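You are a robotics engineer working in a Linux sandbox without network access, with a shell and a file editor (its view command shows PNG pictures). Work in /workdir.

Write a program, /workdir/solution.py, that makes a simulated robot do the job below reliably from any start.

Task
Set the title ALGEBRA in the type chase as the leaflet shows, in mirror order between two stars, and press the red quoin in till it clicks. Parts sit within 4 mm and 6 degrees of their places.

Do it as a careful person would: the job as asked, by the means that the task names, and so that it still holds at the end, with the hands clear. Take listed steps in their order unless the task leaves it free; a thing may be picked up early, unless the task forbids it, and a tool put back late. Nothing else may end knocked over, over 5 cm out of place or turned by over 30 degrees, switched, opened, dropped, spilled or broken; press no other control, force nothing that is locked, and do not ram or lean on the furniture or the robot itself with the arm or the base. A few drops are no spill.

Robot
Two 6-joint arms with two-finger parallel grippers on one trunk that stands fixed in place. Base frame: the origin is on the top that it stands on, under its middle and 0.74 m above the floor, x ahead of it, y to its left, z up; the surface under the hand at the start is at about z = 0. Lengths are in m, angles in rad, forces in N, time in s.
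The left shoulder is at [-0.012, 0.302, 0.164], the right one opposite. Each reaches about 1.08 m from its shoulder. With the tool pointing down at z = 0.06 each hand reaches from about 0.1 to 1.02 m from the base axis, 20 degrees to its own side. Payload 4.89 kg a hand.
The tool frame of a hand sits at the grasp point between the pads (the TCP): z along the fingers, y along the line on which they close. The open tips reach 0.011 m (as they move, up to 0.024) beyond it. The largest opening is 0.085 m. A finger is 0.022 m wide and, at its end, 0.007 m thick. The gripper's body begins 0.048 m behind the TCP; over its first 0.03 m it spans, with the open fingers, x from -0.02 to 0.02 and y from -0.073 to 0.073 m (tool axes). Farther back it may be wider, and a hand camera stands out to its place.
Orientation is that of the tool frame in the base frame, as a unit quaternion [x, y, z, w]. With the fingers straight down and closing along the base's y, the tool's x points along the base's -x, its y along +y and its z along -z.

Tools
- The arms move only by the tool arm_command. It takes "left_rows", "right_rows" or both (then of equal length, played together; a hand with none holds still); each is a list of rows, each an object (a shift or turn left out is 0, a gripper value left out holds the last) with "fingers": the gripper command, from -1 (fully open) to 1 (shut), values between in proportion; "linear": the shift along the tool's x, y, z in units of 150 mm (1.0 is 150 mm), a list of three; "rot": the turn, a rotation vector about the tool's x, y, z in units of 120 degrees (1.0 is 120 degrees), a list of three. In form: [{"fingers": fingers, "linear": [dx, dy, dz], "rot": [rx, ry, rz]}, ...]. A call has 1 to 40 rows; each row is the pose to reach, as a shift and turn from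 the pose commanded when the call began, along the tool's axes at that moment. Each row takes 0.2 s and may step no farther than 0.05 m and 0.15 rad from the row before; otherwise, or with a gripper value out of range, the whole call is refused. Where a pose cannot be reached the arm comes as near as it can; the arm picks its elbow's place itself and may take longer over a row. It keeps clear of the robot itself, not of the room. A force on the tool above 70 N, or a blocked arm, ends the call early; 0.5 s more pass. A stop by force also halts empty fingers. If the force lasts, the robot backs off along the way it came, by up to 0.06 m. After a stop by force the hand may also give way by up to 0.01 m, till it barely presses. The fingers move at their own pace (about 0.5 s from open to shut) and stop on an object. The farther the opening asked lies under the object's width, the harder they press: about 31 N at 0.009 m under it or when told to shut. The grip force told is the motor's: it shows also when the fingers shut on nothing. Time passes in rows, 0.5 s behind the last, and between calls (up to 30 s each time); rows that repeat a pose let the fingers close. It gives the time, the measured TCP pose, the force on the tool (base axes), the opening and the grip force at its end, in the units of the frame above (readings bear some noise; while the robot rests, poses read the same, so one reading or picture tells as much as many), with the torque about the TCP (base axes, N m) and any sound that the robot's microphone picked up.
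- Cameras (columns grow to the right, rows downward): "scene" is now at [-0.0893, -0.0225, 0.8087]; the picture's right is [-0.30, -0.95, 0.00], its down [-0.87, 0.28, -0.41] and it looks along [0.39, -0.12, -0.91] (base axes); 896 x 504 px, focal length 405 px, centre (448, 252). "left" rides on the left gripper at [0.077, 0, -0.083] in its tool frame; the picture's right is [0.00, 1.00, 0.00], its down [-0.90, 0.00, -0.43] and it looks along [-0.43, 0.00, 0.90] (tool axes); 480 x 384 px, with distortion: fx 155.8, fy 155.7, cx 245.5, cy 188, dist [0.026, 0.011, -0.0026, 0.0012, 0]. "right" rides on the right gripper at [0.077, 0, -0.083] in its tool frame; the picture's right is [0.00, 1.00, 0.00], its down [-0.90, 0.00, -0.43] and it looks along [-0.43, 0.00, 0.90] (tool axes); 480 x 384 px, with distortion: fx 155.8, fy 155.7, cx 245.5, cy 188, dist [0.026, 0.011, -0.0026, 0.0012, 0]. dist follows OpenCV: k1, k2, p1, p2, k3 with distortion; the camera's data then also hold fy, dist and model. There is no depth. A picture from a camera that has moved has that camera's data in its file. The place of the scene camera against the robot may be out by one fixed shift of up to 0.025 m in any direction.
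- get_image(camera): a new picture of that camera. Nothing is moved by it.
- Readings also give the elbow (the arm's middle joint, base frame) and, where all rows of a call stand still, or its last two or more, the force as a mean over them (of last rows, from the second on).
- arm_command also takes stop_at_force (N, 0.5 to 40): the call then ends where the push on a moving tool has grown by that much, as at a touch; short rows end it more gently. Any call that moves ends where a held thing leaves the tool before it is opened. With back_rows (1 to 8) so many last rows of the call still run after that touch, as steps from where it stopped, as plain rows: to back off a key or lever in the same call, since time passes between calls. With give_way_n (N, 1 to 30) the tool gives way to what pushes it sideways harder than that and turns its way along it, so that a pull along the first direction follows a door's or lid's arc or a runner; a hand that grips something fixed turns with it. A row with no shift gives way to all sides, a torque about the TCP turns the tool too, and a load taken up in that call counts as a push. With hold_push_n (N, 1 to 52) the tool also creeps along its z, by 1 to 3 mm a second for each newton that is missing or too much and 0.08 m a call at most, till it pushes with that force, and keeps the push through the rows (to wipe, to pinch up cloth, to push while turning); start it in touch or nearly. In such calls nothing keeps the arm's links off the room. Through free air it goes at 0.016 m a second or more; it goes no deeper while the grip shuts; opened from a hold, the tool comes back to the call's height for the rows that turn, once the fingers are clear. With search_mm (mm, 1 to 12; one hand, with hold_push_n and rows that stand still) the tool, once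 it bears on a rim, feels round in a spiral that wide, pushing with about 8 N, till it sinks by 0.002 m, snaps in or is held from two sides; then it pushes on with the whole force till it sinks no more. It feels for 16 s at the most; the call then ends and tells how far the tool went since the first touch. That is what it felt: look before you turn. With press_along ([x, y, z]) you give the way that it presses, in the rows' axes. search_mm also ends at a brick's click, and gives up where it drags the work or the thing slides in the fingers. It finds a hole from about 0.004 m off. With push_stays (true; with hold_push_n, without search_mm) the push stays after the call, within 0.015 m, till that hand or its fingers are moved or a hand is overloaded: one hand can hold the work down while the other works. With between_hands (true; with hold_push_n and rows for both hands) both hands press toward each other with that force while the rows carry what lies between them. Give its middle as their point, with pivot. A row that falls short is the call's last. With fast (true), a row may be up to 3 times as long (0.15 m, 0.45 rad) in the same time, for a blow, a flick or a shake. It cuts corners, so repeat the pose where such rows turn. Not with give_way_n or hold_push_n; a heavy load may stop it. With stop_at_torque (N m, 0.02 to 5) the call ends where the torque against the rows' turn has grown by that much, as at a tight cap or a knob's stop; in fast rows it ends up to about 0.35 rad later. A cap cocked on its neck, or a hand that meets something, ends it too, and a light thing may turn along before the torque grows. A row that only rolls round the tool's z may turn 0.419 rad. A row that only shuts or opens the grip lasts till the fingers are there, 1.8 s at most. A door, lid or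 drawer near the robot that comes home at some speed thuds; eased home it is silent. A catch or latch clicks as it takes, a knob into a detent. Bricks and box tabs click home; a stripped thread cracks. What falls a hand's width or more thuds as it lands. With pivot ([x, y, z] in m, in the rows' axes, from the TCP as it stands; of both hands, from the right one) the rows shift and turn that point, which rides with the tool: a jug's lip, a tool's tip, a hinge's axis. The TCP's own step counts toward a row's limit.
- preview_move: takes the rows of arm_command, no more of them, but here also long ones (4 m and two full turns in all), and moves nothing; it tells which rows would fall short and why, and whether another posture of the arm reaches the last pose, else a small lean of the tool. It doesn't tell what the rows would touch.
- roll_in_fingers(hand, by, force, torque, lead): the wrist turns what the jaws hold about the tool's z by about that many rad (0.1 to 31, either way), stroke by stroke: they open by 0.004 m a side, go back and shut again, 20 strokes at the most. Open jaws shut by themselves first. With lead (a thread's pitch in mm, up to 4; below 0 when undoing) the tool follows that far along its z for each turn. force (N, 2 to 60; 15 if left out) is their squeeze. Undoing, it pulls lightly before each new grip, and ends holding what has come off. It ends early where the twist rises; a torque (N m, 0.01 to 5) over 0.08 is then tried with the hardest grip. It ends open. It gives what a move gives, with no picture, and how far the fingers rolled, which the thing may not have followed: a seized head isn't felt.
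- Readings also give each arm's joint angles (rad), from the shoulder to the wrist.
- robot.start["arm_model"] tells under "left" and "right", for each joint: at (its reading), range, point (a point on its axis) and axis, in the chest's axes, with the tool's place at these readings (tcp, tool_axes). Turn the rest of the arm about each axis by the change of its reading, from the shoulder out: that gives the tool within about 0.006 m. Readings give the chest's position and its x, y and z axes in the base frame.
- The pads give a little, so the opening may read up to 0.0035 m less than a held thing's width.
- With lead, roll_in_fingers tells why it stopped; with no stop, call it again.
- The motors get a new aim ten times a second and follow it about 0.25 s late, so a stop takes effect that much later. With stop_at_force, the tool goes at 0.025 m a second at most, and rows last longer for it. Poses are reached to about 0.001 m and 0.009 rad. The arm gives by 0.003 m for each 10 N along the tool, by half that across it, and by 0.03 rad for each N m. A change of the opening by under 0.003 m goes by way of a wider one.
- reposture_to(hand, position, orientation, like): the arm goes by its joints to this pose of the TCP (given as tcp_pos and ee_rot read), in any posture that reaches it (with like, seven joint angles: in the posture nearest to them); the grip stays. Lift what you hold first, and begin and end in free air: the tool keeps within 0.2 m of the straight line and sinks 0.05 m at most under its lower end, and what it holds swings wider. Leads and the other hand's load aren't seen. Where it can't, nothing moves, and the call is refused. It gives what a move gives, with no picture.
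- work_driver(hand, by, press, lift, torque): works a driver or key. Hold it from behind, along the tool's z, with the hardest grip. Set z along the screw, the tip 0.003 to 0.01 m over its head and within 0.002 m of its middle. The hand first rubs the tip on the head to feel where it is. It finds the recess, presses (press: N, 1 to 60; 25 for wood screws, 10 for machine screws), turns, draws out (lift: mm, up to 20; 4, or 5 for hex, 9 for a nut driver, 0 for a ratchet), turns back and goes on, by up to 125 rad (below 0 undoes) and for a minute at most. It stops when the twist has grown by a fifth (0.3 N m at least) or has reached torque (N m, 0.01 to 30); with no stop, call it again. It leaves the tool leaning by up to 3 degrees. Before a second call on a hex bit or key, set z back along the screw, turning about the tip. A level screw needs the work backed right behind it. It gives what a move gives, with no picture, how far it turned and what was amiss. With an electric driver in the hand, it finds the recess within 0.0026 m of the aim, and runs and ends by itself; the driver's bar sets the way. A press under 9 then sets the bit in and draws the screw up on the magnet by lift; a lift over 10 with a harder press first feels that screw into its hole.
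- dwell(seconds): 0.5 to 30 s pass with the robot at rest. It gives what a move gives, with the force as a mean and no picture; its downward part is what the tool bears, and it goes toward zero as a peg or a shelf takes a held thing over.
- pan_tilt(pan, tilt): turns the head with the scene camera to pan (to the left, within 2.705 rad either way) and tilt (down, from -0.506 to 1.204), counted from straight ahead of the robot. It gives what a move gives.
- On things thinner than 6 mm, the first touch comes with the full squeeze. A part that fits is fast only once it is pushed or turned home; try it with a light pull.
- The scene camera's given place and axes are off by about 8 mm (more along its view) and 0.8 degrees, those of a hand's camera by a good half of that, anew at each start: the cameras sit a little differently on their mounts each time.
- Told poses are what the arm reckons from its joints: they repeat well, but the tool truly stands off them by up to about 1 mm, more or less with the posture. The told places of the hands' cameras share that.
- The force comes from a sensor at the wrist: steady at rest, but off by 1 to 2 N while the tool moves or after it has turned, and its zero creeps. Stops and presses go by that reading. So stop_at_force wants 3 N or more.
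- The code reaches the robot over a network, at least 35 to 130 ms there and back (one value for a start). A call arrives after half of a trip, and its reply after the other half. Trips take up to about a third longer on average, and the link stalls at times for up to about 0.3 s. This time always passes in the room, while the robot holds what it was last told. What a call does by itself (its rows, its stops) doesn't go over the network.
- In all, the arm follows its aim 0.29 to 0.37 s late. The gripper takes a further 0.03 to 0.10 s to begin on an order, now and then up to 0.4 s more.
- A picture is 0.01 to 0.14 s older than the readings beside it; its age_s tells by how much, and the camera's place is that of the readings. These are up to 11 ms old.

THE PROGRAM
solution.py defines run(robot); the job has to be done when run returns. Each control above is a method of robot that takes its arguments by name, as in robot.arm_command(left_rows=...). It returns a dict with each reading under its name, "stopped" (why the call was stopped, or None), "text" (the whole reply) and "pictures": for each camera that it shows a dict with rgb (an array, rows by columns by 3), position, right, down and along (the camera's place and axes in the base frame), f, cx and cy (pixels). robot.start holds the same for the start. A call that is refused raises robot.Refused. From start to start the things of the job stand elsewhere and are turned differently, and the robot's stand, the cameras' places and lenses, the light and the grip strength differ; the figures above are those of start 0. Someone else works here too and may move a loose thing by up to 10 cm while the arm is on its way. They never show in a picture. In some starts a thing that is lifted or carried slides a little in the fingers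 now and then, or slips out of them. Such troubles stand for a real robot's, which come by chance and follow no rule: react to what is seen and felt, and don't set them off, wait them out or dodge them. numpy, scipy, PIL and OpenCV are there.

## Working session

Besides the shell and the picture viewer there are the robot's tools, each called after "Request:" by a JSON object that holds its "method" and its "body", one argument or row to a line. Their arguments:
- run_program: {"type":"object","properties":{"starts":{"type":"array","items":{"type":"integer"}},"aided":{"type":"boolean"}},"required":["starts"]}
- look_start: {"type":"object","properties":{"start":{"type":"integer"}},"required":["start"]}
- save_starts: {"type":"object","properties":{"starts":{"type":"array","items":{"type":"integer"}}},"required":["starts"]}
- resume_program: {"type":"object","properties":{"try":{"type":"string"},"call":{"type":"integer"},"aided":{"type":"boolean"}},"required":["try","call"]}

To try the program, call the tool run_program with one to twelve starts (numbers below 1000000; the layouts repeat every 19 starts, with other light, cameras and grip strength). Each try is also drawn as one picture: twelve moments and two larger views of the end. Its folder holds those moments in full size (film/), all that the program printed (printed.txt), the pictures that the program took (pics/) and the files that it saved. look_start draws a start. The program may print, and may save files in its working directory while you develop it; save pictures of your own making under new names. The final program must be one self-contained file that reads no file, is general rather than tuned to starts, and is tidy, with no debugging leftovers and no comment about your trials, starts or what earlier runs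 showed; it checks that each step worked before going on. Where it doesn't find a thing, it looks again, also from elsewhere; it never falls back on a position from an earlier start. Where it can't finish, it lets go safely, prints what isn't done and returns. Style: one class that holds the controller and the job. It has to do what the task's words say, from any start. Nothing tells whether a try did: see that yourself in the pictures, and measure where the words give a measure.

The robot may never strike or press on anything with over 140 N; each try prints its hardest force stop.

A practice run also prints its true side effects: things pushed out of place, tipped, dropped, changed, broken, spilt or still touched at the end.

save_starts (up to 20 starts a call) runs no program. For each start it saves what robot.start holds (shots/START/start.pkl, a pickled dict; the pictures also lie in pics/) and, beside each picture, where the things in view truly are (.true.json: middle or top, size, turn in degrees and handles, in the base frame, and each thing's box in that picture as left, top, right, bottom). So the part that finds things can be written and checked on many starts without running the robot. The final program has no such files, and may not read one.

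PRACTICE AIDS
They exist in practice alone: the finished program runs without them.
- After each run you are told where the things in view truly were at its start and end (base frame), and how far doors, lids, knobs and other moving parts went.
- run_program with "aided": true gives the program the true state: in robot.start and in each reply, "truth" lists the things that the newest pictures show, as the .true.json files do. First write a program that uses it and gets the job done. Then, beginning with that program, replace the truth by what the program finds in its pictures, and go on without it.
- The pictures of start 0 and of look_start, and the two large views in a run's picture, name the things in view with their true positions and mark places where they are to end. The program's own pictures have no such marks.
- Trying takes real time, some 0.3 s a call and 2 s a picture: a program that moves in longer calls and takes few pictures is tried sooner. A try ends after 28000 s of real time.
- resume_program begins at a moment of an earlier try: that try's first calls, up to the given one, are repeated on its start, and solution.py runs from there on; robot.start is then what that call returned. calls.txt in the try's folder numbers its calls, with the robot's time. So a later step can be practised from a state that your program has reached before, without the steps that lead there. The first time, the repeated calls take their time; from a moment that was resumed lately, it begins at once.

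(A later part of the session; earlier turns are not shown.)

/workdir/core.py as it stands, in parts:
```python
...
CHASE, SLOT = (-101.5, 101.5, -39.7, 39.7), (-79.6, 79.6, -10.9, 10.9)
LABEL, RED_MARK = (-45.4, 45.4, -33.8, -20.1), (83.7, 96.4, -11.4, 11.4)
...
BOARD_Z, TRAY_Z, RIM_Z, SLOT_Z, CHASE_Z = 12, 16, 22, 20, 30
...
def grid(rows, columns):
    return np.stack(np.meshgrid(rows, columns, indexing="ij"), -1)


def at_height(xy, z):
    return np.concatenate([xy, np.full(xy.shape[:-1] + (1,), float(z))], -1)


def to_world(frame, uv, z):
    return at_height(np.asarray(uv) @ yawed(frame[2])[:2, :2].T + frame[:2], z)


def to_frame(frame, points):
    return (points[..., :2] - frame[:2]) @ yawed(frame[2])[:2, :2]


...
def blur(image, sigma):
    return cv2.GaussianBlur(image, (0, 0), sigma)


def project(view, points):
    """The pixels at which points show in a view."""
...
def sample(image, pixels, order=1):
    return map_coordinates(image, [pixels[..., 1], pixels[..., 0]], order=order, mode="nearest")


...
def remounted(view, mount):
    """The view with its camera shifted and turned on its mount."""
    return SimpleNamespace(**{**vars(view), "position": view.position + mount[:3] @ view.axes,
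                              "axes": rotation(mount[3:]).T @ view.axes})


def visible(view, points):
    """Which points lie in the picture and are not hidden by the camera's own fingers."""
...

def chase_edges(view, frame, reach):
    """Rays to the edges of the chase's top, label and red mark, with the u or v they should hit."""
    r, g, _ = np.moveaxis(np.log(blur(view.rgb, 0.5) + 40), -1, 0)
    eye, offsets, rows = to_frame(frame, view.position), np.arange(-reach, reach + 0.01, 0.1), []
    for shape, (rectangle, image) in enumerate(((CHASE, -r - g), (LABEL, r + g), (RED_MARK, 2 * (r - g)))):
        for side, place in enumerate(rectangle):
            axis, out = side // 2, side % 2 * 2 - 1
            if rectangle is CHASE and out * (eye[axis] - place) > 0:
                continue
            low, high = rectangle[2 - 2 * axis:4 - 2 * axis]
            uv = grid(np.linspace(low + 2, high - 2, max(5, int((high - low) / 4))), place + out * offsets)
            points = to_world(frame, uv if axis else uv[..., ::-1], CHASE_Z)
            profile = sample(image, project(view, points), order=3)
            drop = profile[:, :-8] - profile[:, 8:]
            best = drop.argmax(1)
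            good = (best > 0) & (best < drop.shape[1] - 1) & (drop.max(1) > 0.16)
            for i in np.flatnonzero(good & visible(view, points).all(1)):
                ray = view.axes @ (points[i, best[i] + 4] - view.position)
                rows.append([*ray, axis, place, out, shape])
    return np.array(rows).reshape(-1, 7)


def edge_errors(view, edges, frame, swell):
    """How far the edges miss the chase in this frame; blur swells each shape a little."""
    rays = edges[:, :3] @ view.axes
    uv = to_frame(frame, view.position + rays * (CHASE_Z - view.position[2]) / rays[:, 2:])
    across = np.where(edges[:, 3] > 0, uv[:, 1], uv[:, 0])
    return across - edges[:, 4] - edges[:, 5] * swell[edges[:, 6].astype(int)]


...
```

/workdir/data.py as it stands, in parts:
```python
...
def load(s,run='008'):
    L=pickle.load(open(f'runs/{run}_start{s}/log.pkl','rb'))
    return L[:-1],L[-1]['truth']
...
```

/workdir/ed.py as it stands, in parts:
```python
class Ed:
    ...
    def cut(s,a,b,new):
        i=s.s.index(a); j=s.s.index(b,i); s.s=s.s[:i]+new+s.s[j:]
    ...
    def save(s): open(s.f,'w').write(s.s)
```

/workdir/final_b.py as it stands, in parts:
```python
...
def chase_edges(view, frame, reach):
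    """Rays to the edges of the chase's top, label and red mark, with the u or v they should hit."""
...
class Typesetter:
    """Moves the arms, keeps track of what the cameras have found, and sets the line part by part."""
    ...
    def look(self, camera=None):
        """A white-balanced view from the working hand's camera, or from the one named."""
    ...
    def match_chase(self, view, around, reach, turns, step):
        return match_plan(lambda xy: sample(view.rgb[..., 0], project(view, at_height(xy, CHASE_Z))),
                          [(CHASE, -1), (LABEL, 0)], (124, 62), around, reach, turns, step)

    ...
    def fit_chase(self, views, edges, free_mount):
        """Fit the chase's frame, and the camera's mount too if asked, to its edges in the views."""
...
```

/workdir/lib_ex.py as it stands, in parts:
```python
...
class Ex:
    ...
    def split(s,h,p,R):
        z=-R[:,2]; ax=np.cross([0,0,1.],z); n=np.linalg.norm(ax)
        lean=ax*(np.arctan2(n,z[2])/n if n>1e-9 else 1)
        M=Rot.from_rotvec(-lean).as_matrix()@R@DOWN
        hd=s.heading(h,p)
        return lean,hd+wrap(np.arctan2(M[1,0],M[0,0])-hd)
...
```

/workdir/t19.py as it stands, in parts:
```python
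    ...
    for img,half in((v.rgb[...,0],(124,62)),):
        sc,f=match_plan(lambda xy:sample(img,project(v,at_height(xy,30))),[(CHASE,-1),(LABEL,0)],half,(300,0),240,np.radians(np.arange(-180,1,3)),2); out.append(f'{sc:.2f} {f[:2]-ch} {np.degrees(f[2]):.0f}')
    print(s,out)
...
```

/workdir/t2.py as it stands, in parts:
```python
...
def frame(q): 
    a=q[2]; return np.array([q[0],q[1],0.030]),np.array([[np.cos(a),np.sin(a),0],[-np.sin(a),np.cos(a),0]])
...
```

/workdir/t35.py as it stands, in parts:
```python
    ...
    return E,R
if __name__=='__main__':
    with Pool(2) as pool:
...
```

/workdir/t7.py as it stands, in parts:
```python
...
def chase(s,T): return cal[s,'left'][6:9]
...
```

View /workdir/v/a.png

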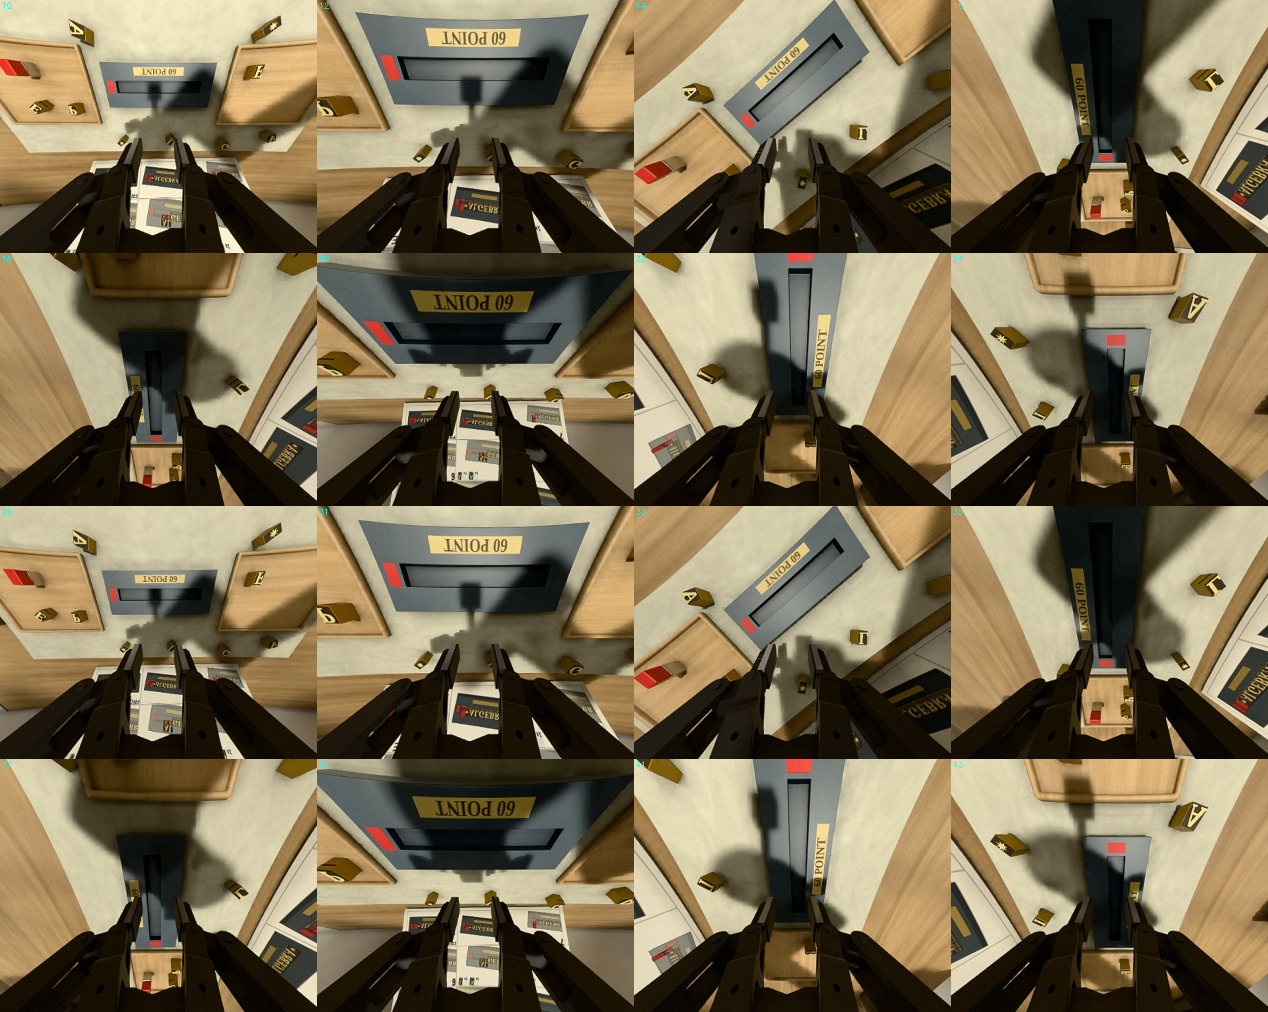

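```bash
cd /workdir && cat > calv.py <<'EOF'
import json,cv2,pickle,re,numpy as np,core
from types import SimpleNamespace
from scipy.spatial.transform import Rotation
np.set_printoptions(suppress=True,precision=2,linewidth=200)
CAM=np.array([[0,1,0],[-0.9,0,-0.43],[-0.43,0,0.9]]); CAM=CAM/np.linalg.norm(CAM,axis=1,keepdims=True)
D=pickle.load(open('calds.pkl','rb'))
start0=pickle.load(open('runs/020_start2/rec.pkl','rb'))[0][2]
class R:
    start=start0
    def get_image(s,camera):
        return {'pictures':{camera:{**json.load(open(s.f[:-4]+'.json')),'rgb':cv2.imread(s.f)[...,::-1]}}}
r=R(); t=core.Typesetter(r); t.note=lambda *a:None
def view(f):
    r.f=f; cam=f.split('_')[-1][:-4]; t.white={}; t.mount={h:np.zeros(6) for h in core.SIDE}
    t.hand=cam if cam!='scene' else 'left'
    j=json.load(open(f[:-4]+'.json'))
    A=Rotation.from_matrix(np.array([j['right'],j['down'],j['along']]).T@CAM)
    t.state={t.hand+'_tcp_pos':np.array(j['position'])-A.apply(core.CAMERA)/1000,t.hand+'_ee_rot':A.as_quat(),t.hand+'_finger_gap':0.035}
    return t.look(cam)
def sets():
    for s,(name,kinds,fs) in sorted(D.items()):
        for m in re.finditer('l{8}|(?<=l)r{8}',kinds):
            yield s,m.group()[0],fs[0],fs[m.start():m.end()]
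def rough(f):
    return t.match_chase(view(f),(300,0),240,np.radians(np.arange(-180,1,3)),2)[1]
def truth(frame):
    return np.r_[np.round((frame[0]-236.6)/50)*50+236.6,np.round((frame[1]+27)/50)*50-27,-np.pi/2]
EOF
cat > c1.py <<'EOF'
from calv import *
import sys,time
part=int(sys.argv[1]); out={}
R_={}
for i,(s,h,f0,fs) in enumerate(sets()):
    if i%2!=part: continue
    if s not in R_: R_[s]=rough(f0)
    t0=time.process_time()
    views=[view(f) for f in fs]; t.chase=R_[s].copy()
    turns=t.chase[2]+np.radians(np.arange(-4,5))
    frames=[t.match_chase(v,t.chase,40,turns,1)[1] for v in views]
    t.chase=np.median(frames,0)
    x,good,count=t.fit_chase(views,[core.chase_edges(*p,4) for p in zip(views,frames)],True)
    tr=truth(R_[s]); out[i]=(s,h,R_[s],x,good,count)
    print(i,s,h,'rough',(R_[s]-tr)*[1,1,57.3],'fit',(x[:3]-tr)*[1,1,57.3],'mount',x[6:9],np.degrees(x[9:]),good,count,f'{time.process_time()-t0:.1f}s',flush=True)
pickle.dump(out,open(f'c1_{part}.pkl','wb'))
EOF
export OMP_NUM_THREADS=1 OPENBLAS_NUM_THREADS=1; (python3 c1.py 0 > o1 & python3 c1.py 1 > o2; wait); cat o1 o2 | sort -n | sed 's/  */ /g'
```

```text
0 0 l rough [-2.6 3. 0. ] fit [ 0.02 -0.72 0.14] mount [ 3.42 0.3 10.04] [-0.65 -0.35 -0.13] 958 1059 2.2s
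1 0 r rough [-2.6 3. 0. ] fit [ 0.68 -0.02 -0.02] mount [ 2.42 1.64 -5.3 ] [-0.5 0.04 -0.46] 937 1094 2.0s
2 1 l rough [-10.6 -9. 0. ] fit [ 1.31 0.77 -0.05] mount [ 4.95 -1.05 -2.17] [-0.12 0.31 -0.2 ] 975 1121 1.7s
3 1 r rough [-10.6 -9. 0. ] fit [-0.94 1.32 0.05] mount [-2.22 1.07 0.74] [0.08 0.08 0.15] 859 1027 2.1s
4 2 l rough [-8.6 3. 0. ] fit [ 1.08 -0.43 0.02] mount [-1.29 -0.42 -0.92] [-0.21 -0.2 -0.27] 912 1077 1.6s
5 2 r rough [-8.6 3. 0. ] fit [0.63 0.77 0.13] mount [ 2.49 -3.47 -0.1 ] [ 0.26 -0.2 -0.07] 856 1031 1.7s
6 3 l rough [1.4 3. 0. ] fit [-0.07 0.75 0.02] mount [ 1.65 -1.48 2.66] [-0.29 0.24 -0.01] 920 1038 1.7s
7 3 r rough [1.4 3. 0. ] fit [-0.89 -0.13 0.06] mount [-0.64 1.13 3.14] [-0.09 -0.32 0.53] 896 1042 1.7s
8 4 l rough [ 9.4 11. 0. ] fit [-0.76 -0.35 -0.06] mount [-2.21 0.42 -2.72] [-0.34 -0.15 0.2 ] 938 1080 1.8s
9 4 r rough [ 9.4 11. 0. ] fit [0.67 0.15 0.05] mount [ 0.17 2.87 -4. ] [ 0.06 -0.44 0.13] 890 1079 1.8s
10 5 l rough [13.4 15. 0. ] fit [0.15 1.06 0.05] mount [ 2.71 -1.26 -5.39] [-0.04 -0.54 0.03] 734 920 2.3s
11 5 r rough [13.4 15. 0. ] fit [-0.95 0.09 -0.08] mount [-2.84 5.45 9.11] [0.01 0.27 0.15] 932 1076 2.2s
12 6 l rough [-0.6 11. 0. ] fit [ 1.41 -0.14 -0.01] mount [ 2.2 0.62 -6.07] [-0.31 0.47 -0.27] 820 959 1.7s
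13 6 r rough [-0.6 11. 0. ] fit [ 0.33 0.94 -0.09] mount [ 2.11 -0.54 0.98] [-0. -0.5 -0.4] 822 1003 2.0s
14 7 l rough [15.4 -3. 0. ] fit [-0.41 -0.87 0.07] mount [ 2.34 4.31 -3.73] [-0.19 0.56 -0. ] 852 988 1.7s
15 7 r rough [15.4 -3. 0. ] fit [ 1.27 -0.45 -0.07] mount [-1.76 7.91 10.94] [0.19 0.24 0.52] 859 1031 1.7s
16 8 l rough [-24.6 -5. 0. ] fit [-50.73 0.71 0.2 ] mount [-2.85 -1.13 -9.32] [0.08 0.05 0.06] 922 1037 1.7s
17 8 r rough [-24.6 -5. 0. ] fit [-49.51 0.25 -0.06] mount [0.53 1.33 3.18] [-0.29 0.18 -0.13] 864 1050 1.9s
18 9 l rough [-6.6 23. 0. ] fit [ 0.41 21.08 0.07] mount [-2.48 1.59 -5.03] [-0.62 -0.25 -0.05] 526 626 1.7s
19 9 r rough [-6.6 23. 0. ] fit [ 0.88 -16.43 0.08] mount [ 2.8 1.17 -9.22] [-0.57 0.27 0.38] 493 617 1.8s
20 10 l rough [-22.6 -9. 0. ] fit [ 0.57 -1.16 0.08] mount [ 3.27 -4.47 -3.2 ] [-0.05 -0.17 -0.44] 702 928 1.7s
21 10 r rough [-22.6 -9. 0. ] fit [ 1.36 -0.48 0.17] mount [-0.62 -0.59 1.61] [-0.32 0.24 -0.37] 859 1034 1.8s
22 11 l rough [-0.6 15. 0. ] fit [-0.38 -0.77 -0.07] mount [ 0.08 -1.26 -0.05] [-0.13 -0.27 -0.18] 800 1023 1.7s
23 11 r rough [-0.6 15. 0. ] fit [ 1.65 -0.24 0.13] mount [ 5.1 -0.03 -3.05] [-0.25 0.32 -0.14] 801 1015 2.1s
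24 12 l rough [17.52 -0.27 3. ] fit [-0.02 -1.18 -0.06] mount [ 3.7 4.85 -0.88] [ 0.3 -0.25 0.19] 869 1018 2.3s
25 12 r rough [17.52 -0.27 3. ] fit [ 0.51 -0.21 0.01] mount [ -1.4 -2.73 -11.11] [ 0.17 0.23 -0.12] 941 1094 1.8s
26 13 l rough [11.4 5. 0. ] fit [0.71 1.04 0.09] mount [-2.15 -0.64 8.84] [ 0.65 -0.07 0.42] 939 1074 2.2s
27 13 r rough [11.4 5. 0. ] fit [ 0.17 0.16 -0.1 ] mount [ 2.21 -0.16 7.68] [-0.46 0.05 0.12] 936 1074 1.9s
28 14 l rough [ 13.4 -13. 0. ] fit [-0.12 0.46 -0.05] mount [-1.94 0.65 3.85] [ 0.04 -0.15 0.33] 978 1102 2.2s
29 14 r rough [ 13.4 -13. 0. ] fit [-0.46 0.28 0.06] mount [-0.3 0.15 -3.38] [ 0.09 -0.02 0.18] 874 1075 1.8s
30 15 l rough [11.4 17. 0. ] fit [-0.26 0.31 0.23] mount [-3.94 4.77 2.34] [-0.07 -0.27 -0.36] 804 958 2.2s
31 15 r rough [11.4 17. 0. ] fit [-0.04 0.48 -0.17] mount [-5.13 1.98 -3.56] [-0.49 0.22 0.25] 849 1027 1.8s
32 16 l rough [ 11.4 -25. 0. ] fit [ -0.58 -50.67 0.1 ] mount [ 3. -1.33 4.7 ] [-0.69 0.08 -0.24] 757 937 1.8s
33 16 r rough [ 11.4 -25. 0. ] fit [ 1.13 -50.18 0.03] mount [ 3.87 2.39 -6.5 ] [0. 0.2 0.05] 912 1080 2.1s
34 17 l rough [3.4 1. 0. ] fit [-0.64 -0.14 0.14] mount [ 4.03 -2.65 5.95] [-0.18 0.15 -0.49] 865 1020 2.1s
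35 17 r rough [3.4 1. 0. ] fit [ 0.4 -0.57 0.06] mount [ 1.21 4.6 -0.86] [ 0.31 0.39 -0.25] 848 998 2.2s
36 18 l rough [-16.6 -13. 0. ] fit [ 1.13 0.04 -0.02] mount [-1.9 -0.24 -4.58] [ 0.19 0.1 -0.16] 1015 1178 1.7s
37 18 r rough [-16.6 -13. 0. ] fit [0.59 0.8 0.09] mount [-3.3 1.23 7.4 ] [ 0.2 0.13 -0.4 ] 961 1096 2.1s
38 1008 l rough [ 9.4 13. 0. ] fit [ 1.87 22.44 -0.08] mount [ 2.93 -2.97 -9.86] [-0.49 -0.52 -0.58] 531 608 1.8s
39 1008 r rough [ 9.4 13. 0. ] fit [0.76 0.07 0.15] mount [ 3.87 -1.46 -0.54] [-0.19 -0.05 -0.23] 974 1172 2.2s
40 2121 l rough [ 1.4 -9. 0. ] fit [ 1.13 1.03 -0.03] mount [-3.07 -1.29 5.26] [ 0.24 -0.42 0.77] 976 1143 1.7s
41 2121 r rough [ 1.4 -9. 0. ] fit [0.26 0.45 0.16] mount [-1.15 2.02 -7.28] [-0.06 0.12 0.43] 791 996 1.9s
42 3054 l rough [-10.6 9. 0. ] fit [0.25 0.02 0.15] mount [-1.64 -4.37 -6.82] [-0.02 0.11 -0.08] 947 1114 1.8s
43 3054 r rough [-10.6 9. 0. ] fit [ 0.78 0.37 -0.04] mount [ 2.31 -1.74 -1.37] [-0.17 -0.16 0.11] 1027 1200 1.7s
44 4235 l rough [15.4 3. 0. ] fit [ 1.13 0.23 -0.03] mount [ 2.42 -0.06 -3.42] [ 0.17 0.05 -0.27] 783 942 1.7s
45 4235 r rough [15.4 3. 0. ] fit [ 1.41 0.39 -0.14] mount [-0.71 0.46 0.23] [ 0.29 -0.71 0.35] 899 1044 1.7s
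46 5148 l rough [3.4 7. 0. ] fit [0.04 1.12 0.05] mount [-0.69 -1.96 -5.59] [-0.51 -0.14 -0.01] 965 1096 2.0s
47 5148 r rough [3.4 7. 0. ] fit [-0.56 0.38 -0.05] mount [ 3.73 2.13 -5.26] [ 0.41 0.29 -0.38] 878 1034 1.6s
48 6272 l rough [-12.6 3. 0. ] fit [0.24 0.27 0.09] mount [-1.44 2.52 3.17] [ 0.56 -0.32 -0. ] 906 1031 2.0s
49 6272 r rough [-12.6 3. 0. ] fit [-0.43 -0.18 0.1 ] mount [ 1.18 1.1 -0.03] [-0.04 0.25 0.21] 848 1019 1.6s
50 7600 l rough [17.4 17. 0. ] fit [-0.32 0. 0.18] mount [-2.37 -1.76 -8.04] [-0.08 0.41 -0.67] 893 1028 2.3s
51 7600 r rough [17.4 17. 0. ] fit [ 0.12 -0.31 0.01] mount [-0.67 2.19 -7.49] [-0.37 -0.08 0.3 ] 955 1105 1.7s
52 8553 l rough [-6.6 -3. 0. ] fit [7.39 1.39 2.49] mount [ 2.21 6. 10.67] [-0.48 0.92 -2.5 ] 454 644 1.7s
53 8553 l rough [-6.6 -3. 0. ] fit [7.03 1.54 2.15] mount [ 2.51 5.54 10.45] [-0.46 0.75 -2.17] 469 653 1.7s
54 8553 r rough [-6.6 -3. 0. ] fit [0.78 0.73 0.08] mount [-6.56 -0.69 1.74] [-0.2 0.68 0.07] 950 1126 2.2s
55 9504 l rough [ 3.4 -9. 0. ] fit [ 0.63 -0.15 -0. ] mount [-1.99 -5.63 4.31] [-0.09 -0. -0.53] 924 1071 1.7s
56 9504 r rough [ 3.4 -9. 0. ] fit [-0.26 0.44 0.11] mount [-2.02 2.19 2.82] [0.31 0.21 0.33] 848 976 1.7s
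57 11405 l rough [ 21.4 -19. 0. ] fit [ 0.27 -50.37 0.11] mount [-1.15 -1.21 0.37] [-0.21 0.39 -0.09] 944 1082 1.6s
58 11405 r rough [ 21.4 -19. 0. ] fit [ 0.57 -51.11 0.02] mount [-7.8 -3.93 -3.55] [-0.14 0.38 -0.2 ] 771 946 1.8s
59 13306 l rough [19.4 -5. 0. ] fit [ 0.23 -0.51 0.12] mount [-0.4 0.98 4.07] [-0.1 0.76 0.33] 942 1055 1.7s
60 13306 r rough [19.4 -5. 0. ] fit [ 0.96 -0.51 -0.08] mount [-1.52 4.51 -7.55] [ 0.12 0.43 -0.02] 791 1033 1.7s
61 15207 l rough [ 15.4 -11. 0. ] fit [ 0.75 -0.63 -0.06] mount [ 3.94 4.34 -7.15] [ 0.14 0.41 -0.01] 901 1008 1.7s
62 15207 r rough [ 15.4 -11. 0. ] fit [ 0.36 1.17 -0.01] mount [ 1.37 1.83 -3.63] [ 0.57 -0.17 -0.06] 843 1000 1.7s
63 17108 l rough [9.4 3. 0. ] fit [ 0.52 -0.9 0.2 ] mount [ 0.25 3.92 -1.94] [-0. 0.26 0.06] 753 901 1.7s
64 17108 r rough [9.4 3. 0. ] fit [0.81 0.44 0.22] mount [ 7.24 1.11 -0.01] [-0.24 0.02 -0.38] 964 1103 1.7s
65 19009 l rough [-4.6 3. 0. ] fit [0.36 0.76 0.05] mount [-1.04 -1.99 2.23] [-0.56 -0.28 0.56] 844 1028 1.7s
66 19009 r rough [-4.6 3. 0. ] fit [-0.01 -0.09 -0.16] mount [2.79 4.16 6.29] [-0.15 -0.21 0.47] 720 909 1.7s
67 20910 l rough [11.4 17. 0. ] fit [ 0.19 -0.75 -0.04] mount [ 0.27 1.17 -5.02] [-0.17 -0.22 -0.21] 647 781 2.1s
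68 20910 r rough [11.4 17. 0. ] fit [ 1.28 -0.02 -0.05] mount [-0.18 1.21 2.11] [-0.42 0.14 0.41] 896 1047 1.7s
69 22811 l rough [11.4 15. 0. ] fit [-0.28 0.38 0.06] mount [-0.51 -2.28 8.3 ] [-0.11 -0.38 0.28] 974 1117 2.3s
70 22811 r rough [11.4 15. 0. ] fit [ 0.54 -0.09 0.07] mount [-2.59 -5.91 -1.4 ] [-0.39 -0.53 0.13] 835 1034 1.7s
71 26615 l rough [7.4 1. 0. ] fit [1.24 4.4 1.21] mount [ 1.9 0.4 14.42] [-0.51 1.53 -1.09] 105 129 2.0s
72 26615 l rough [7.4 1. 0. ] fit [1.83 9.15 0.45] mount [ 2.41 1.84 15.05] [ 0.08 1.06 -0.32] 74 85 1.7s
73 26615 l rough [7.4 1. 0. ] fit [ 7.65 0.43 -2.3 ] mount [ 5.51 7.07 19.11] [-0.85 -0.79 1.99] 510 656 1.8s
74 26615 r rough [7.4 1. 0. ] fit [-0.47 -0.65 -0.07] mount [ -3.1 -0.19 -11.42] [-0.04 -0.03 -0.16] 759 859 2.3s
75 28516 l rough [16.07 3.79 3. ] fit [0.75 0.12 0.04] mount [-3.11 1.2 -5.18] [-0.18 0.32 -0.08] 886 1014 1.6s
76 28516 r rough [16.07 3.79 3. ] fit [-0.21 -0.27 -0.07] mount [ 1.48 -1.31 -1.01] [-0.26 -0.18 0.28] 905 1081 1.8s
```

```bash
cd /workdir && cat > c2.py <<'EOF'
from calv import *
from core import *
import sys,time
def fit(views,start,reaches,free=True):
    scale = np.r_[1, 1, 0.005, 1, 1, 1, 1, 1, 1, 0.005, 0.005, 0.005]
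    x=start
    for reach in reaches:
        weight = np.r_[0.02, 0.02, 0.2, 1, 1, 1, np.full(3,0.01), np.full(3,ROTW*reach if reach>3 else 0.01)]
        edges=[chase_edges(remounted(v,x[6:]),x[:3],reach) for v in views]
        def errors(x):
            return np.concatenate([edge_errors(remounted(v,x[6:]),f,x[:3],x[3:6]) for v,f in zip(views,edges)]+[(x-start)/scale*weight])
        res=least_squares(errors,x,x_scale=scale,loss='cauchy',f_scale=reach/6); x=res.x
    return x,int((abs(res.fun[:-12])<0.4).sum()),len(res.fun)-12
ROTW=0.3
if __name__=='__main__':
    part=int(sys.argv[1]); out={}; old={**pickle.load(open('c1_0.pkl','rb')),**pickle.load(open('c1_1.pkl','rb'))}
    for i,(s,h,f0,fs) in enumerate(sets()):
        if i%2!=part: continue
        views=[view(f) for f in fs]; t0=time.process_time()
        ro=old[i][2]; turns=ro[2]+np.radians(np.arange(-4,5))
        sc,fr=t.match_chase(views[0],ro,40,turns,1)
        rs=[fit(views,np.r_[fr,np.zeros(5),z,np.zeros(3)],(12,8,4,2.5,1.5)) for z in (-10,0,10)]
        x,good,count=max(rs,key=lambda r:r[1]); tr=truth(x[:3]); out[i]=x
        print(i,s,h,f'{sc:.2f}',(fr-tr)*[1,1,57.3],'fit',(x[:3]-tr)*[1,1,57.3],'mount',x[6:9],np.degrees(x[9:]),[r[1] for r in rs],count,f'{time.process_time()-t0:.1f}s',flush=True)
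    pickle.dump(out,open(f'c2_{part}.pkl','wb'))
EOF
export OMP_NUM_THREADS=1 OPENBLAS_NUM_THREADS=1; (python3 c2.py 0 > o1 & python3 c2.py 1 > o2; wait); cat o1 o2 | sort -n | sed 's/  */ /g'
```

```text
0 0 l 0.49 [12.57 -5.84 4. ] fit [10.69 -1.41 -0.49] mount [6.42 6.14 0.98] [ 5.06 -1.45 0.03] [79, 25, 54] 99 5.6s
1 0 r 0.51 [-1.6 -5. 0. ] fit [ 0.68 -0.02 -0.01] mount [ 2.4 1.64 -5.3 ] [-0.5 0.04 -0.46] [935, 936, 931] 1094 5.1s
2 1 l 0.61 [ 2.4 -5. 0. ] fit [ 1.31 0.77 -0.05] mount [ 4.94 -1.04 -2.17] [-0.12 0.31 -0.2 ] [973, 974, 974] 1121 4.7s
3 1 r 0.54 [-1.79 2.16 1. ] fit [-0.94 1.31 0.06] mount [-2.21 1.08 0.75] [0.09 0.08 0.13] [857, 857, 856] 1027 4.9s
4 2 l 0.46 [20.67 -6.86 4. ] fit [10.64 -0.87 1.1 ] mount [ -2.14 -18.91 58.82] [-0.54 0.66 -0.02] [29, 38, 108] 186 5.6s
5 2 r 0.47 [ 4.4 -1. 0. ] fit [0.63 0.77 0.14] mount [ 2.47 -3.47 -0.09] [ 0.26 -0.19 -0.08] [859, 858, 860] 1032 4.7s
6 3 l 0.50 [-0.6 -1. 0. ] fit [-0.07 0.75 0.02] mount [ 1.66 -1.47 2.66] [-0.29 0.23 -0.01] [918, 918, 917] 1038 4.7s
7 3 r 0.48 [-3.58 1.91 1. ] fit [-0.89 -0.13 0.06] mount [-0.64 1.11 3.14] [-0.09 -0.32 0.53] [899, 898, 902] 1043 4.7s
8 4 l 0.53 [-1.6 4. 0. ] fit [-0.76 -0.36 -0.06] mount [-2.22 0.43 -2.72] [-0.34 -0.15 0.2 ] [943, 942, 944] 1080 4.9s
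9 4 r 0.40 [-0.41 -0.17 1. ] fit [0.67 0.15 0.06] mount [ 0.16 2.88 -4. ] [ 0.06 -0.44 0.13] [892, 889, 891] 1080 4.8s
10 5 l 0.60 [3.4 3. 0. ] fit [0.15 1.07 0.06] mount [ 2.7 -1.28 -5.39] [-0.05 -0.54 0.03] [733, 735, 734] 920 4.7s
11 5 r 0.55 [-9.6 1. 0. ] fit [-0.94 0.1 -0.08] mount [-2.85 5.46 9.13] [0.01 0.28 0.16] [927, 923, 924] 1077 4.8s
12 6 l 0.65 [ 2.21 -0.05 -1. ] fit [ 1.42 -0.13 -0.02] mount [ 2.18 0.6 -6.09] [-0.32 0.48 -0.26] [821, 821, 821] 961 5.0s
13 6 r 0.56 [0.4 1. 0. ] fit [ 0.33 0.95 -0.08] mount [ 2.1 -0.55 0.99] [-0. -0.49 -0.4 ] [821, 816, 821] 1003 4.7s
14 7 l 0.63 [-2.61 -3.69 -1. ] fit [-0.41 -0.87 0.08] mount [ 2.34 4.32 -3.74] [-0.19 0.56 -0.01] [851, 851, 844] 988 4.7s
15 7 r 0.50 [-9.6 -1. 0. ] fit [ 1.27 -0.44 -0.06] mount [-1.77 7.9 10.95] [0.19 0.25 0.5 ] [863, 866, 865] 1034 4.8s
16 8 l 0.65 [5.4 6. 0. ] fit [-0.73 0.7 0.2 ] mount [-2.84 -1.13 -9.31] [0.08 0.04 0.06] [921, 921, 922] 1037 4.9s
17 8 r 0.62 [-3.6 -1. 0. ] fit [ 0.49 0.26 -0.07] mount [0.51 1.34 3.18] [-0.29 0.18 -0.12] [861, 862, 864] 1049 4.7s
18 9 l 0.47 [15.55 14.65 4. ] fit [12.98 14.4 2.88] mount [ 2.14 11.41 34.78] [ 8.86 -0.29 -1.19] [18, 84, 62] 151 5.7s
19 9 r 0.49 [ 0.92 -6.87 1. ] fit [ 0.8 0.19 -0.02] mount [ 5.04 1.99 -9.76] [-0.38 -0.44 0.08] [856, 857, 856] 1017 4.9s
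20 10 l 0.53 [15.07 25.71 4. ] fit [ 4.09 23.87 -0.78] mount [-12.54 -6.18 10.74] [-0.18 4.82 2.34] [63, 211, 125] 305 5.7s
21 10 r 0.48 [0.4 0. 0. ] fit [ 1.37 -0.48 0.17] mount [-0.62 -0.59 1.62] [-0.32 0.24 -0.37] [857, 858, 858] 1034 4.8s
22 11 l 0.62 [0.4 2. 0. ] fit [-0.38 -0.76 -0.08] mount [ 0.08 -1.28 -0.05] [-0.13 -0.27 -0.17] [802, 801, 804] 1023 4.8s
23 11 r 0.53 [ 1.4 -8. 0. ] fit [ 1.66 -0.23 0.12] mount [ 5.1 -0.02 -3.05] [-0.25 0.32 -0.13] [804, 801, 804] 1016 4.8s
24 12 l 0.55 [-2.48 -3.27 0. ] fit [-0.01 -1.19 -0.06] mount [ 3.7 4.85 -0.87] [ 0.3 -0.26 0.2 ] [873, 873, 873] 1018 4.9s
25 12 r 0.54 [ 7.52 -4.27 0. ] fit [ 0.52 -0.21 0.01] mount [ -1.41 -2.73 -11.09] [ 0.17 0.23 -0.12] [948, 951, 950] 1091 4.7s
26 13 l 0.54 [3.4 7. 0. ] fit [0.7 1.03 0.09] mount [-2.14 -0.64 8.83] [ 0.65 -0.07 0.42] [944, 945, 943] 1076 4.9s
27 13 r 0.46 [-4.6 -2. 0. ] fit [ 0.16 0.15 -0.1 ] mount [ 2.21 -0.17 7.68] [-0.47 0.05 0.12] [934, 934, 934] 1074 4.8s
28 14 l 0.61 [-1.89 3.74 1. ] fit [-0.12 0.46 -0.05] mount [-1.93 0.66 3.84] [ 0.04 -0.16 0.33] [978, 978, 977] 1102 5.0s
29 14 r 0.58 [ 0.4 -1. 0. ] fit [-0.46 0.28 0.06] mount [-0.3 0.14 -3.39] [ 0.08 -0.02 0.18] [871, 870, 867] 1073 4.8s
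30 15 l 0.58 [-5.6 7. 0. ] fit [-0.25 0.31 0.23] mount [-3.95 4.77 2.35] [-0.07 -0.27 -0.36] [807, 802, 807] 958 4.7s
31 15 r 0.54 [-2.6 2. 0. ] fit [-0.05 0.47 -0.17] mount [-5.14 1.98 -3.57] [-0.5 0.23 0.25] [847, 846, 849] 1026 5.0s
32 16 l 0.56 [-3.07 -1.75 -1. ] fit [-0.59 -0.66 0.1 ] mount [ 2.99 -1.33 4.7 ] [-0.69 0.08 -0.24] [759, 760, 759] 938 5.2s
33 16 r 0.48 [ 1. -9.19 1. ] fit [ 1.13 -0.19 0.04] mount [ 3.87 2.39 -6.5 ] [0. 0.21 0.04] [909, 907, 907] 1080 5.0s
34 17 l 0.63 [-0.6 -1. 0. ] fit [-0.64 -0.14 0.15] mount [ 4.02 -2.67 5.95] [-0.18 0.15 -0.49] [851, 851, 852] 1020 4.8s
35 17 r 0.55 [-2.6 -4. 0. ] fit [ 0.4 -0.56 0.06] mount [ 1.21 4.6 -0.86] [ 0.31 0.39 -0.25] [846, 847, 848] 998 5.0s
36 18 l 0.68 [3.4 2. 0. ] fit [ 1.13 0.04 -0.02] mount [-1.9 -0.25 -4.58] [ 0.19 0.09 -0.16] [1015, 1015, 1015] 1178 5.1s
37 18 r 0.58 [-2.6 6. 0. ] fit [0.6 0.8 0.09] mount [-3.32 1.22 7.4 ] [ 0.2 0.14 -0.4 ] [955, 956, 956] 1095 5.0s
38 1008 l 0.64 [ 6.57 23.05 -1. ] fit [ 1.69 21.98 -0.16] mount [ 2.74 -2.29 -10.9 ] [-0.37 -0.48 -0.44] [544, 546, 545] 641 5.0s
39 1008 r 0.56 [ 1.4 -3. 0. ] fit [0.76 0.07 0.15] mount [ 3.86 -1.46 -0.53] [-0.19 -0.05 -0.22] [975, 973, 974] 1172 5.1s
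40 2121 l 0.55 [1.1 8. 1. ] fit [ 1.13 1.02 -0.02] mount [-3.07 -1.29 5.26] [ 0.24 -0.42 0.77] [977, 978, 978] 1144 4.9s
41 2121 r 0.54 [ 0.31 -4.02 1. ] fit [0.27 0.44 0.15] mount [-1.13 2. -7.29] [-0.06 0.11 0.42] [794, 794, 791] 995 5.1s
42 3054 l 0.59 [ 6.4 23. 0. ] fit [ 0.2 21.57 0.19] mount [-0.21 -4.38 -6.98] [-0.06 -0.39 -0.29] [583, 584, 587] 702 5.2s
43 3054 r 0.60 [ 2.4 -2. 0. ] fit [ 0.78 0.37 -0.04] mount [ 2.3 -1.73 -1.38] [-0.16 -0.15 0.11] [1025, 1022, 1025] 1200 4.8s
44 4235 l 0.59 [ 4.33 -0.81 -1. ] fit [ 1.13 0.23 -0.03] mount [ 2.43 -0.05 -3.42] [ 0.17 0.04 -0.27] [781, 787, 783] 942 5.0s
45 4235 r 0.49 [2.38 3.77 1. ] fit [ 1.41 0.39 -0.14] mount [-0.72 0.47 0.22] [ 0.29 -0.71 0.35] [896, 896, 893] 1044 4.9s
46 5148 l 0.64 [2.4 5. 0. ] fit [0.04 1.12 0.05] mount [-0.69 -1.95 -5.58] [-0.51 -0.14 -0.01] [961, 962, 962] 1096 5.2s
47 5148 r 0.53 [ 0.4 -6. 0. ] fit [-0.56 0.38 -0.05] mount [ 3.72 2.14 -5.26] [ 0.42 0.3 -0.39] [872, 874, 875] 1036 4.9s
48 6272 l 0.50 [17.81 -8.79 4. ] fit [ 8.04 -10.55 -0.58] mount [ -3.42 -19.89 44.78] [-2.49 1.14 1.19] [73, 31, 203] 270 5.4s
49 6272 r 0.52 [-1.6 -3. 0. ] fit [-0.43 -0.18 0.1 ] mount [ 1.17 1.1 -0.03] [-0.04 0.25 0.21] [850, 852, 850] 1019 4.9s
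50 7600 l 0.57 [ 4.19 5.23 -1. ] fit [-0.32 -0. 0.18] mount [-2.37 -1.76 -8.06] [-0.08 0.41 -0.67] [891, 889, 893] 1028 4.9s
51 7600 r 0.56 [-1.23 -4.33 1. ] fit [ 0.12 -0.31 0.01] mount [-0.65 2.18 -7.49] [-0.37 -0.08 0.3 ] [949, 948, 948] 1106 4.9s
52 8553 l 0.45 [ 15.69 -13.35 4. ] fit [ 9.95 -18.38 0.03] mount [ -4.77 -15.15 41.35] [-1.93 2.45 0.94] [106, 47, 145] 222 5.4s
53 8553 l 0.45 [ 15.55 -11.35 4. ] fit [16.72 2.29 -1.02] mount [ -3.53 -11.42 -5.78] [-0.69 3.37 1.87] [65, 25, 62] 87 5.4s
54 8553 r 0.45 [-0.6 4. 0. ] fit [0.78 0.74 0.07] mount [-6.55 -0.69 1.74] [-0.2 0.68 0.08] [953, 954, 953] 1127 4.9s
55 9504 l 0.60 [ 4.66 5.98 -1. ] fit [ 0.64 -0.15 0.01] mount [-1.99 -5.63 4.32] [-0.09 0. -0.54] [920, 918, 918] 1063 4.9s
56 9504 r 0.54 [-2.6 1. 0. ] fit [-0.26 0.44 0.11] mount [-2.01 2.2 2.82] [0.31 0.21 0.33] [851, 850, 850] 976 4.9s
57 11405 l 0.52 [ 0.4 -1. 0. ] fit [ 0.27 -0.37 0.11] mount [-1.15 -1.21 0.36] [-0.21 0.39 -0.09] [941, 941, 940] 1081 5.0s
58 11405 r 0.48 [4.4 4. 0. ] fit [ 0.57 -1.11 0.02] mount [-7.82 -3.92 -3.55] [-0.14 0.39 -0.2 ] [764, 768, 767] 946 5.0s
59 13306 l 0.60 [-1.6 -3. 0. ] fit [ 0.23 -0.51 0.12] mount [-0.39 0.99 4.07] [-0.1 0.76 0.33] [943, 944, 942] 1055 4.8s
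60 13306 r 0.46 [ 0.42 -6.33 1. ] fit [ 0.96 -0.52 -0.07] mount [-1.52 4.52 -7.55] [ 0.12 0.43 -0.02] [789, 789, 786] 1035 5.0s
61 15207 l 0.60 [ 1.52 -3.76 -1. ] fit [ 0.75 -0.63 -0.06] mount [ 3.93 4.33 -7.16] [ 0.14 0.41 -0.01] [899, 903, 901] 1008 5.4s
62 15207 r 0.46 [ 2.4 -1. 0. ] fit [ 0.36 1.17 -0. ] mount [ 1.37 1.84 -3.63] [ 0.57 -0.17 -0.06] [851, 852, 852] 1000 4.9s
63 17108 l 0.58 [-1.6 -1. 0. ] fit [ 0.52 -0.9 0.2 ] mount [ 0.25 3.91 -1.94] [-0.01 0.26 0.07] [756, 755, 755] 902 5.1s
64 17108 r 0.56 [-1.6 -7. 0. ] fit [0.81 0.44 0.22] mount [7.23 1.1 0. ] [-0.24 0.02 -0.38] [963, 963, 963] 1103 5.0s
65 19009 l 0.45 [18.55 -5.28 4. ] fit [12.51 3.08 0.21] mount [ -5.03 -29.21 62.2 ] [-4.43 2.59 1.49] [66, 86, 115] 155 5.9s
66 19009 r 0.43 [-7.6 -2. 0. ] fit [-0.01 -0.09 -0.16] mount [2.8 4.16 6.28] [-0.15 -0.22 0.48] [727, 725, 724] 909 5.1s
67 20910 l 0.54 [ 1.17 4.18 -1. ] fit [ 0.2 -0.76 -0.03] mount [ 0.26 1.17 -5.01] [-0.17 -0.22 -0.22] [652, 654, 655] 780 5.2s
68 20910 r 0.50 [-2.6 -1. 0. ] fit [ 1.28 -0.01 -0.05] mount [-0.19 1.21 2.11] [-0.42 0.14 0.42] [900, 900, 901] 1046 5.1s
69 22811 l 0.53 [-1.44 5.77 1. ] fit [-0.28 0.38 0.06] mount [-0.51 -2.28 8.3 ] [-0.11 -0.38 0.29] [974, 976, 974] 1117 5.1s
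70 22811 r 0.48 [4.59 3.88 1. ] fit [ 0.54 -0.1 0.07] mount [-2.6 -5.91 -1.4 ] [-0.39 -0.52 0.12] [841, 837, 839] 1034 5.4s
71 26615 l 0.57 [-1.63 0.31 -2. ] fit [-1.38 0.21 0.14] mount [ 3.66 0.72 14.38] [-0.4 0.46 -0.04] [178, 896, 893] 1041 5.2s
72 26615 l 0.57 [-1.63 0.31 -2. ] fit [-1.41 0.01 0.32] mount [ 3.49 0.99 14.45] [-0.3 0.53 -0.21] [213, 844, 844] 1039 6.2s
73 26615 l 0.57 [-6.6 1.24 -1. ] fit [-1.62 0.03 0.25] mount [ 3.74 0.4 14.07] [-0.44 0.42 -0.18] [136, 929, 928] 1057 5.3s
74 26615 r 0.57 [ 4.47 -3.05 1. ] fit [-0.51 -0.53 0.01] mount [ -3.04 0.1 -11.83] [-0. -0.04 -0.26] [895, 897, 899] 1037 5.5s
75 28516 l 0.67 [ 2.07 4.04 -1. ] fit [0.76 0.12 0.03] mount [-3.1 1.2 -5.18] [-0.18 0.31 -0.07] [882, 881, 882] 1014 5.8s
76 28516 r 0.60 [ 0.16 -1.49 1. ] fit [-0.21 -0.28 -0.07] mount [ 1.48 -1.31 -1.01] [-0.26 -0.18 0.28] [903, 905, 901] 1082 5.3s
```

```bash
cd /workdir && cat > e61.py <<'EOF'
from ed import Ed
e=Ed()
e.cut('def chase_edges(view, frame, reach):','def edge_errors(','''def chase_probes(view, frame, offsets):
    """For each edge of the chase's top, label and red mark: an image that darkens outwards over it,
    lines of (u, v) that cross it, and its axis, place, outward sign and shape.
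    """
    r, g, _ = np.moveaxis(np.log(blur(view.rgb, 0.5) + 40), -1, 0)
    eye = to_frame(frame, view.position)
    for shape, (rectangle, image) in enumerate(((CHASE, -r - g), (LABEL, r + g), (RED_MARK, 2 * (r - g)))):
        for side, place in enumerate(rectangle):
            axis, out = side // 2, side % 2 * 2 - 1
            if rectangle is CHASE and out * (eye[axis] - place) > 0:
                continue
            low, high = rectangle[2 - 2 * axis:4 - 2 * axis]
            uv = grid(np.linspace(low + 2, high - 2, max(5, int((high - low) / 4))), place + out * offsets)
            yield image, uv if axis else uv[..., ::-1], (axis, place, out, shape)


def search_chase(views, around):
    """The chase's frame and the camera's shift on its mount that put all views roughly in line."""
    def scores(guesses, width):
        places = guesses[:, 0] + 1j * guesses[:, 1], np.exp(1j * guesses[:, 2])
        total = 0
        for view in views:
            for image, uv, _ in chase_probes(view, around, np.array([-width, width])):
                xy = places[0] + places[1] * (uv[len(uv) // 6::len(uv) // 3 + 1] @ (1, 1j))[..., None]
                points = at_height(np.stack([xy.real, xy.imag], -1), CHASE_Z) - guesses[:, 3:] @ view.axes
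                inner, outer = np.moveaxis(sample(image, project(view, points), order=0), 1, 0)
                total += (np.tanh(inner - outer) * visible(view, points).all(1)).mean(0)
        return total

    random, guesses = np.random.default_rng(0), np.r_[around, np.zeros(3)][None]
    for spread, width in ((4, 6), (2, 5), (1.5, 4), (1, 4), (0.7, 3), (0.5, 2), (0.3, 1.5)):
        guesses = np.repeat(guesses, 2000 // len(guesses), 0)
        guesses += random.normal(size=guesses.shape) * [4.5, 4.5, 0.01, 1.5, 1.5, 2.5] * spread
        guesses = guesses[np.argsort(-scores(guesses, width))[:40]]
    return guesses[0, :3], np.r_[guesses[0, 3:], np.zeros(3)]


def chase_edges(view, frame, reach):
    """Rays to the edges of the chase's top, label and red mark, with the u or v they should hit."""
    rows = []
    for image, uv, edge in chase_probes(view, frame, np.arange(-reach, reach + 0.01, 0.1)):
        points = to_world(frame, uv, CHASE_Z)
        profile = sample(image, project(view, points), order=3)
        drop = profile[:, :-8] - profile[:, 8:]
        best = drop.argmax(1)
        good = (best > 0) & (best < drop.shape[1] - 1) & (drop.max(1) > 0.16)
        for i in np.flatnonzero(good & visible(view, points).all(1)):
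            rows.append([*view.axes @ (points[i, best[i] + 4] - view.position), *edge])
    return np.array(rows).reshape(-1, 7)


''')
e.save()
EOF
cat ed.py; grep -n "fit_chase\|match_chase" core.py
```

```text
class Ed:
    def __init__(s,f='core.py'): s.f=f; s.s=open(f).read()
    def cut(s,a,b,new):
        i=s.s.index(a); j=s.s.index(b,i); s.s=s.s[:i]+new+s.s[j:]
    def rep(s,a,b,n=1):
        assert s.s.count(a)>=1,a
        s.s=s.s.replace(a,b) if n==0 else s.s.replace(a,b,n)
    def save(s): open(s.f,'w').write(s.s)
699:    def match_chase(self, view, around, reach, turns, step):
708:            score, frame = self.match_chase(self.look("scene"), (300, 0), 240,
716:    def fit_chase(self, views, edges, free_mount):
749:        frames = [self.match_chase(view, self.chase, 40, turns, 1)[1] for view in views]
751:        x, good, count = self.fit_chase(views, [chase_edges(*pair, 4) for pair in zip(views, frames)], True)
761:        x, good, count = self.fit_chase([view], None, False)
```

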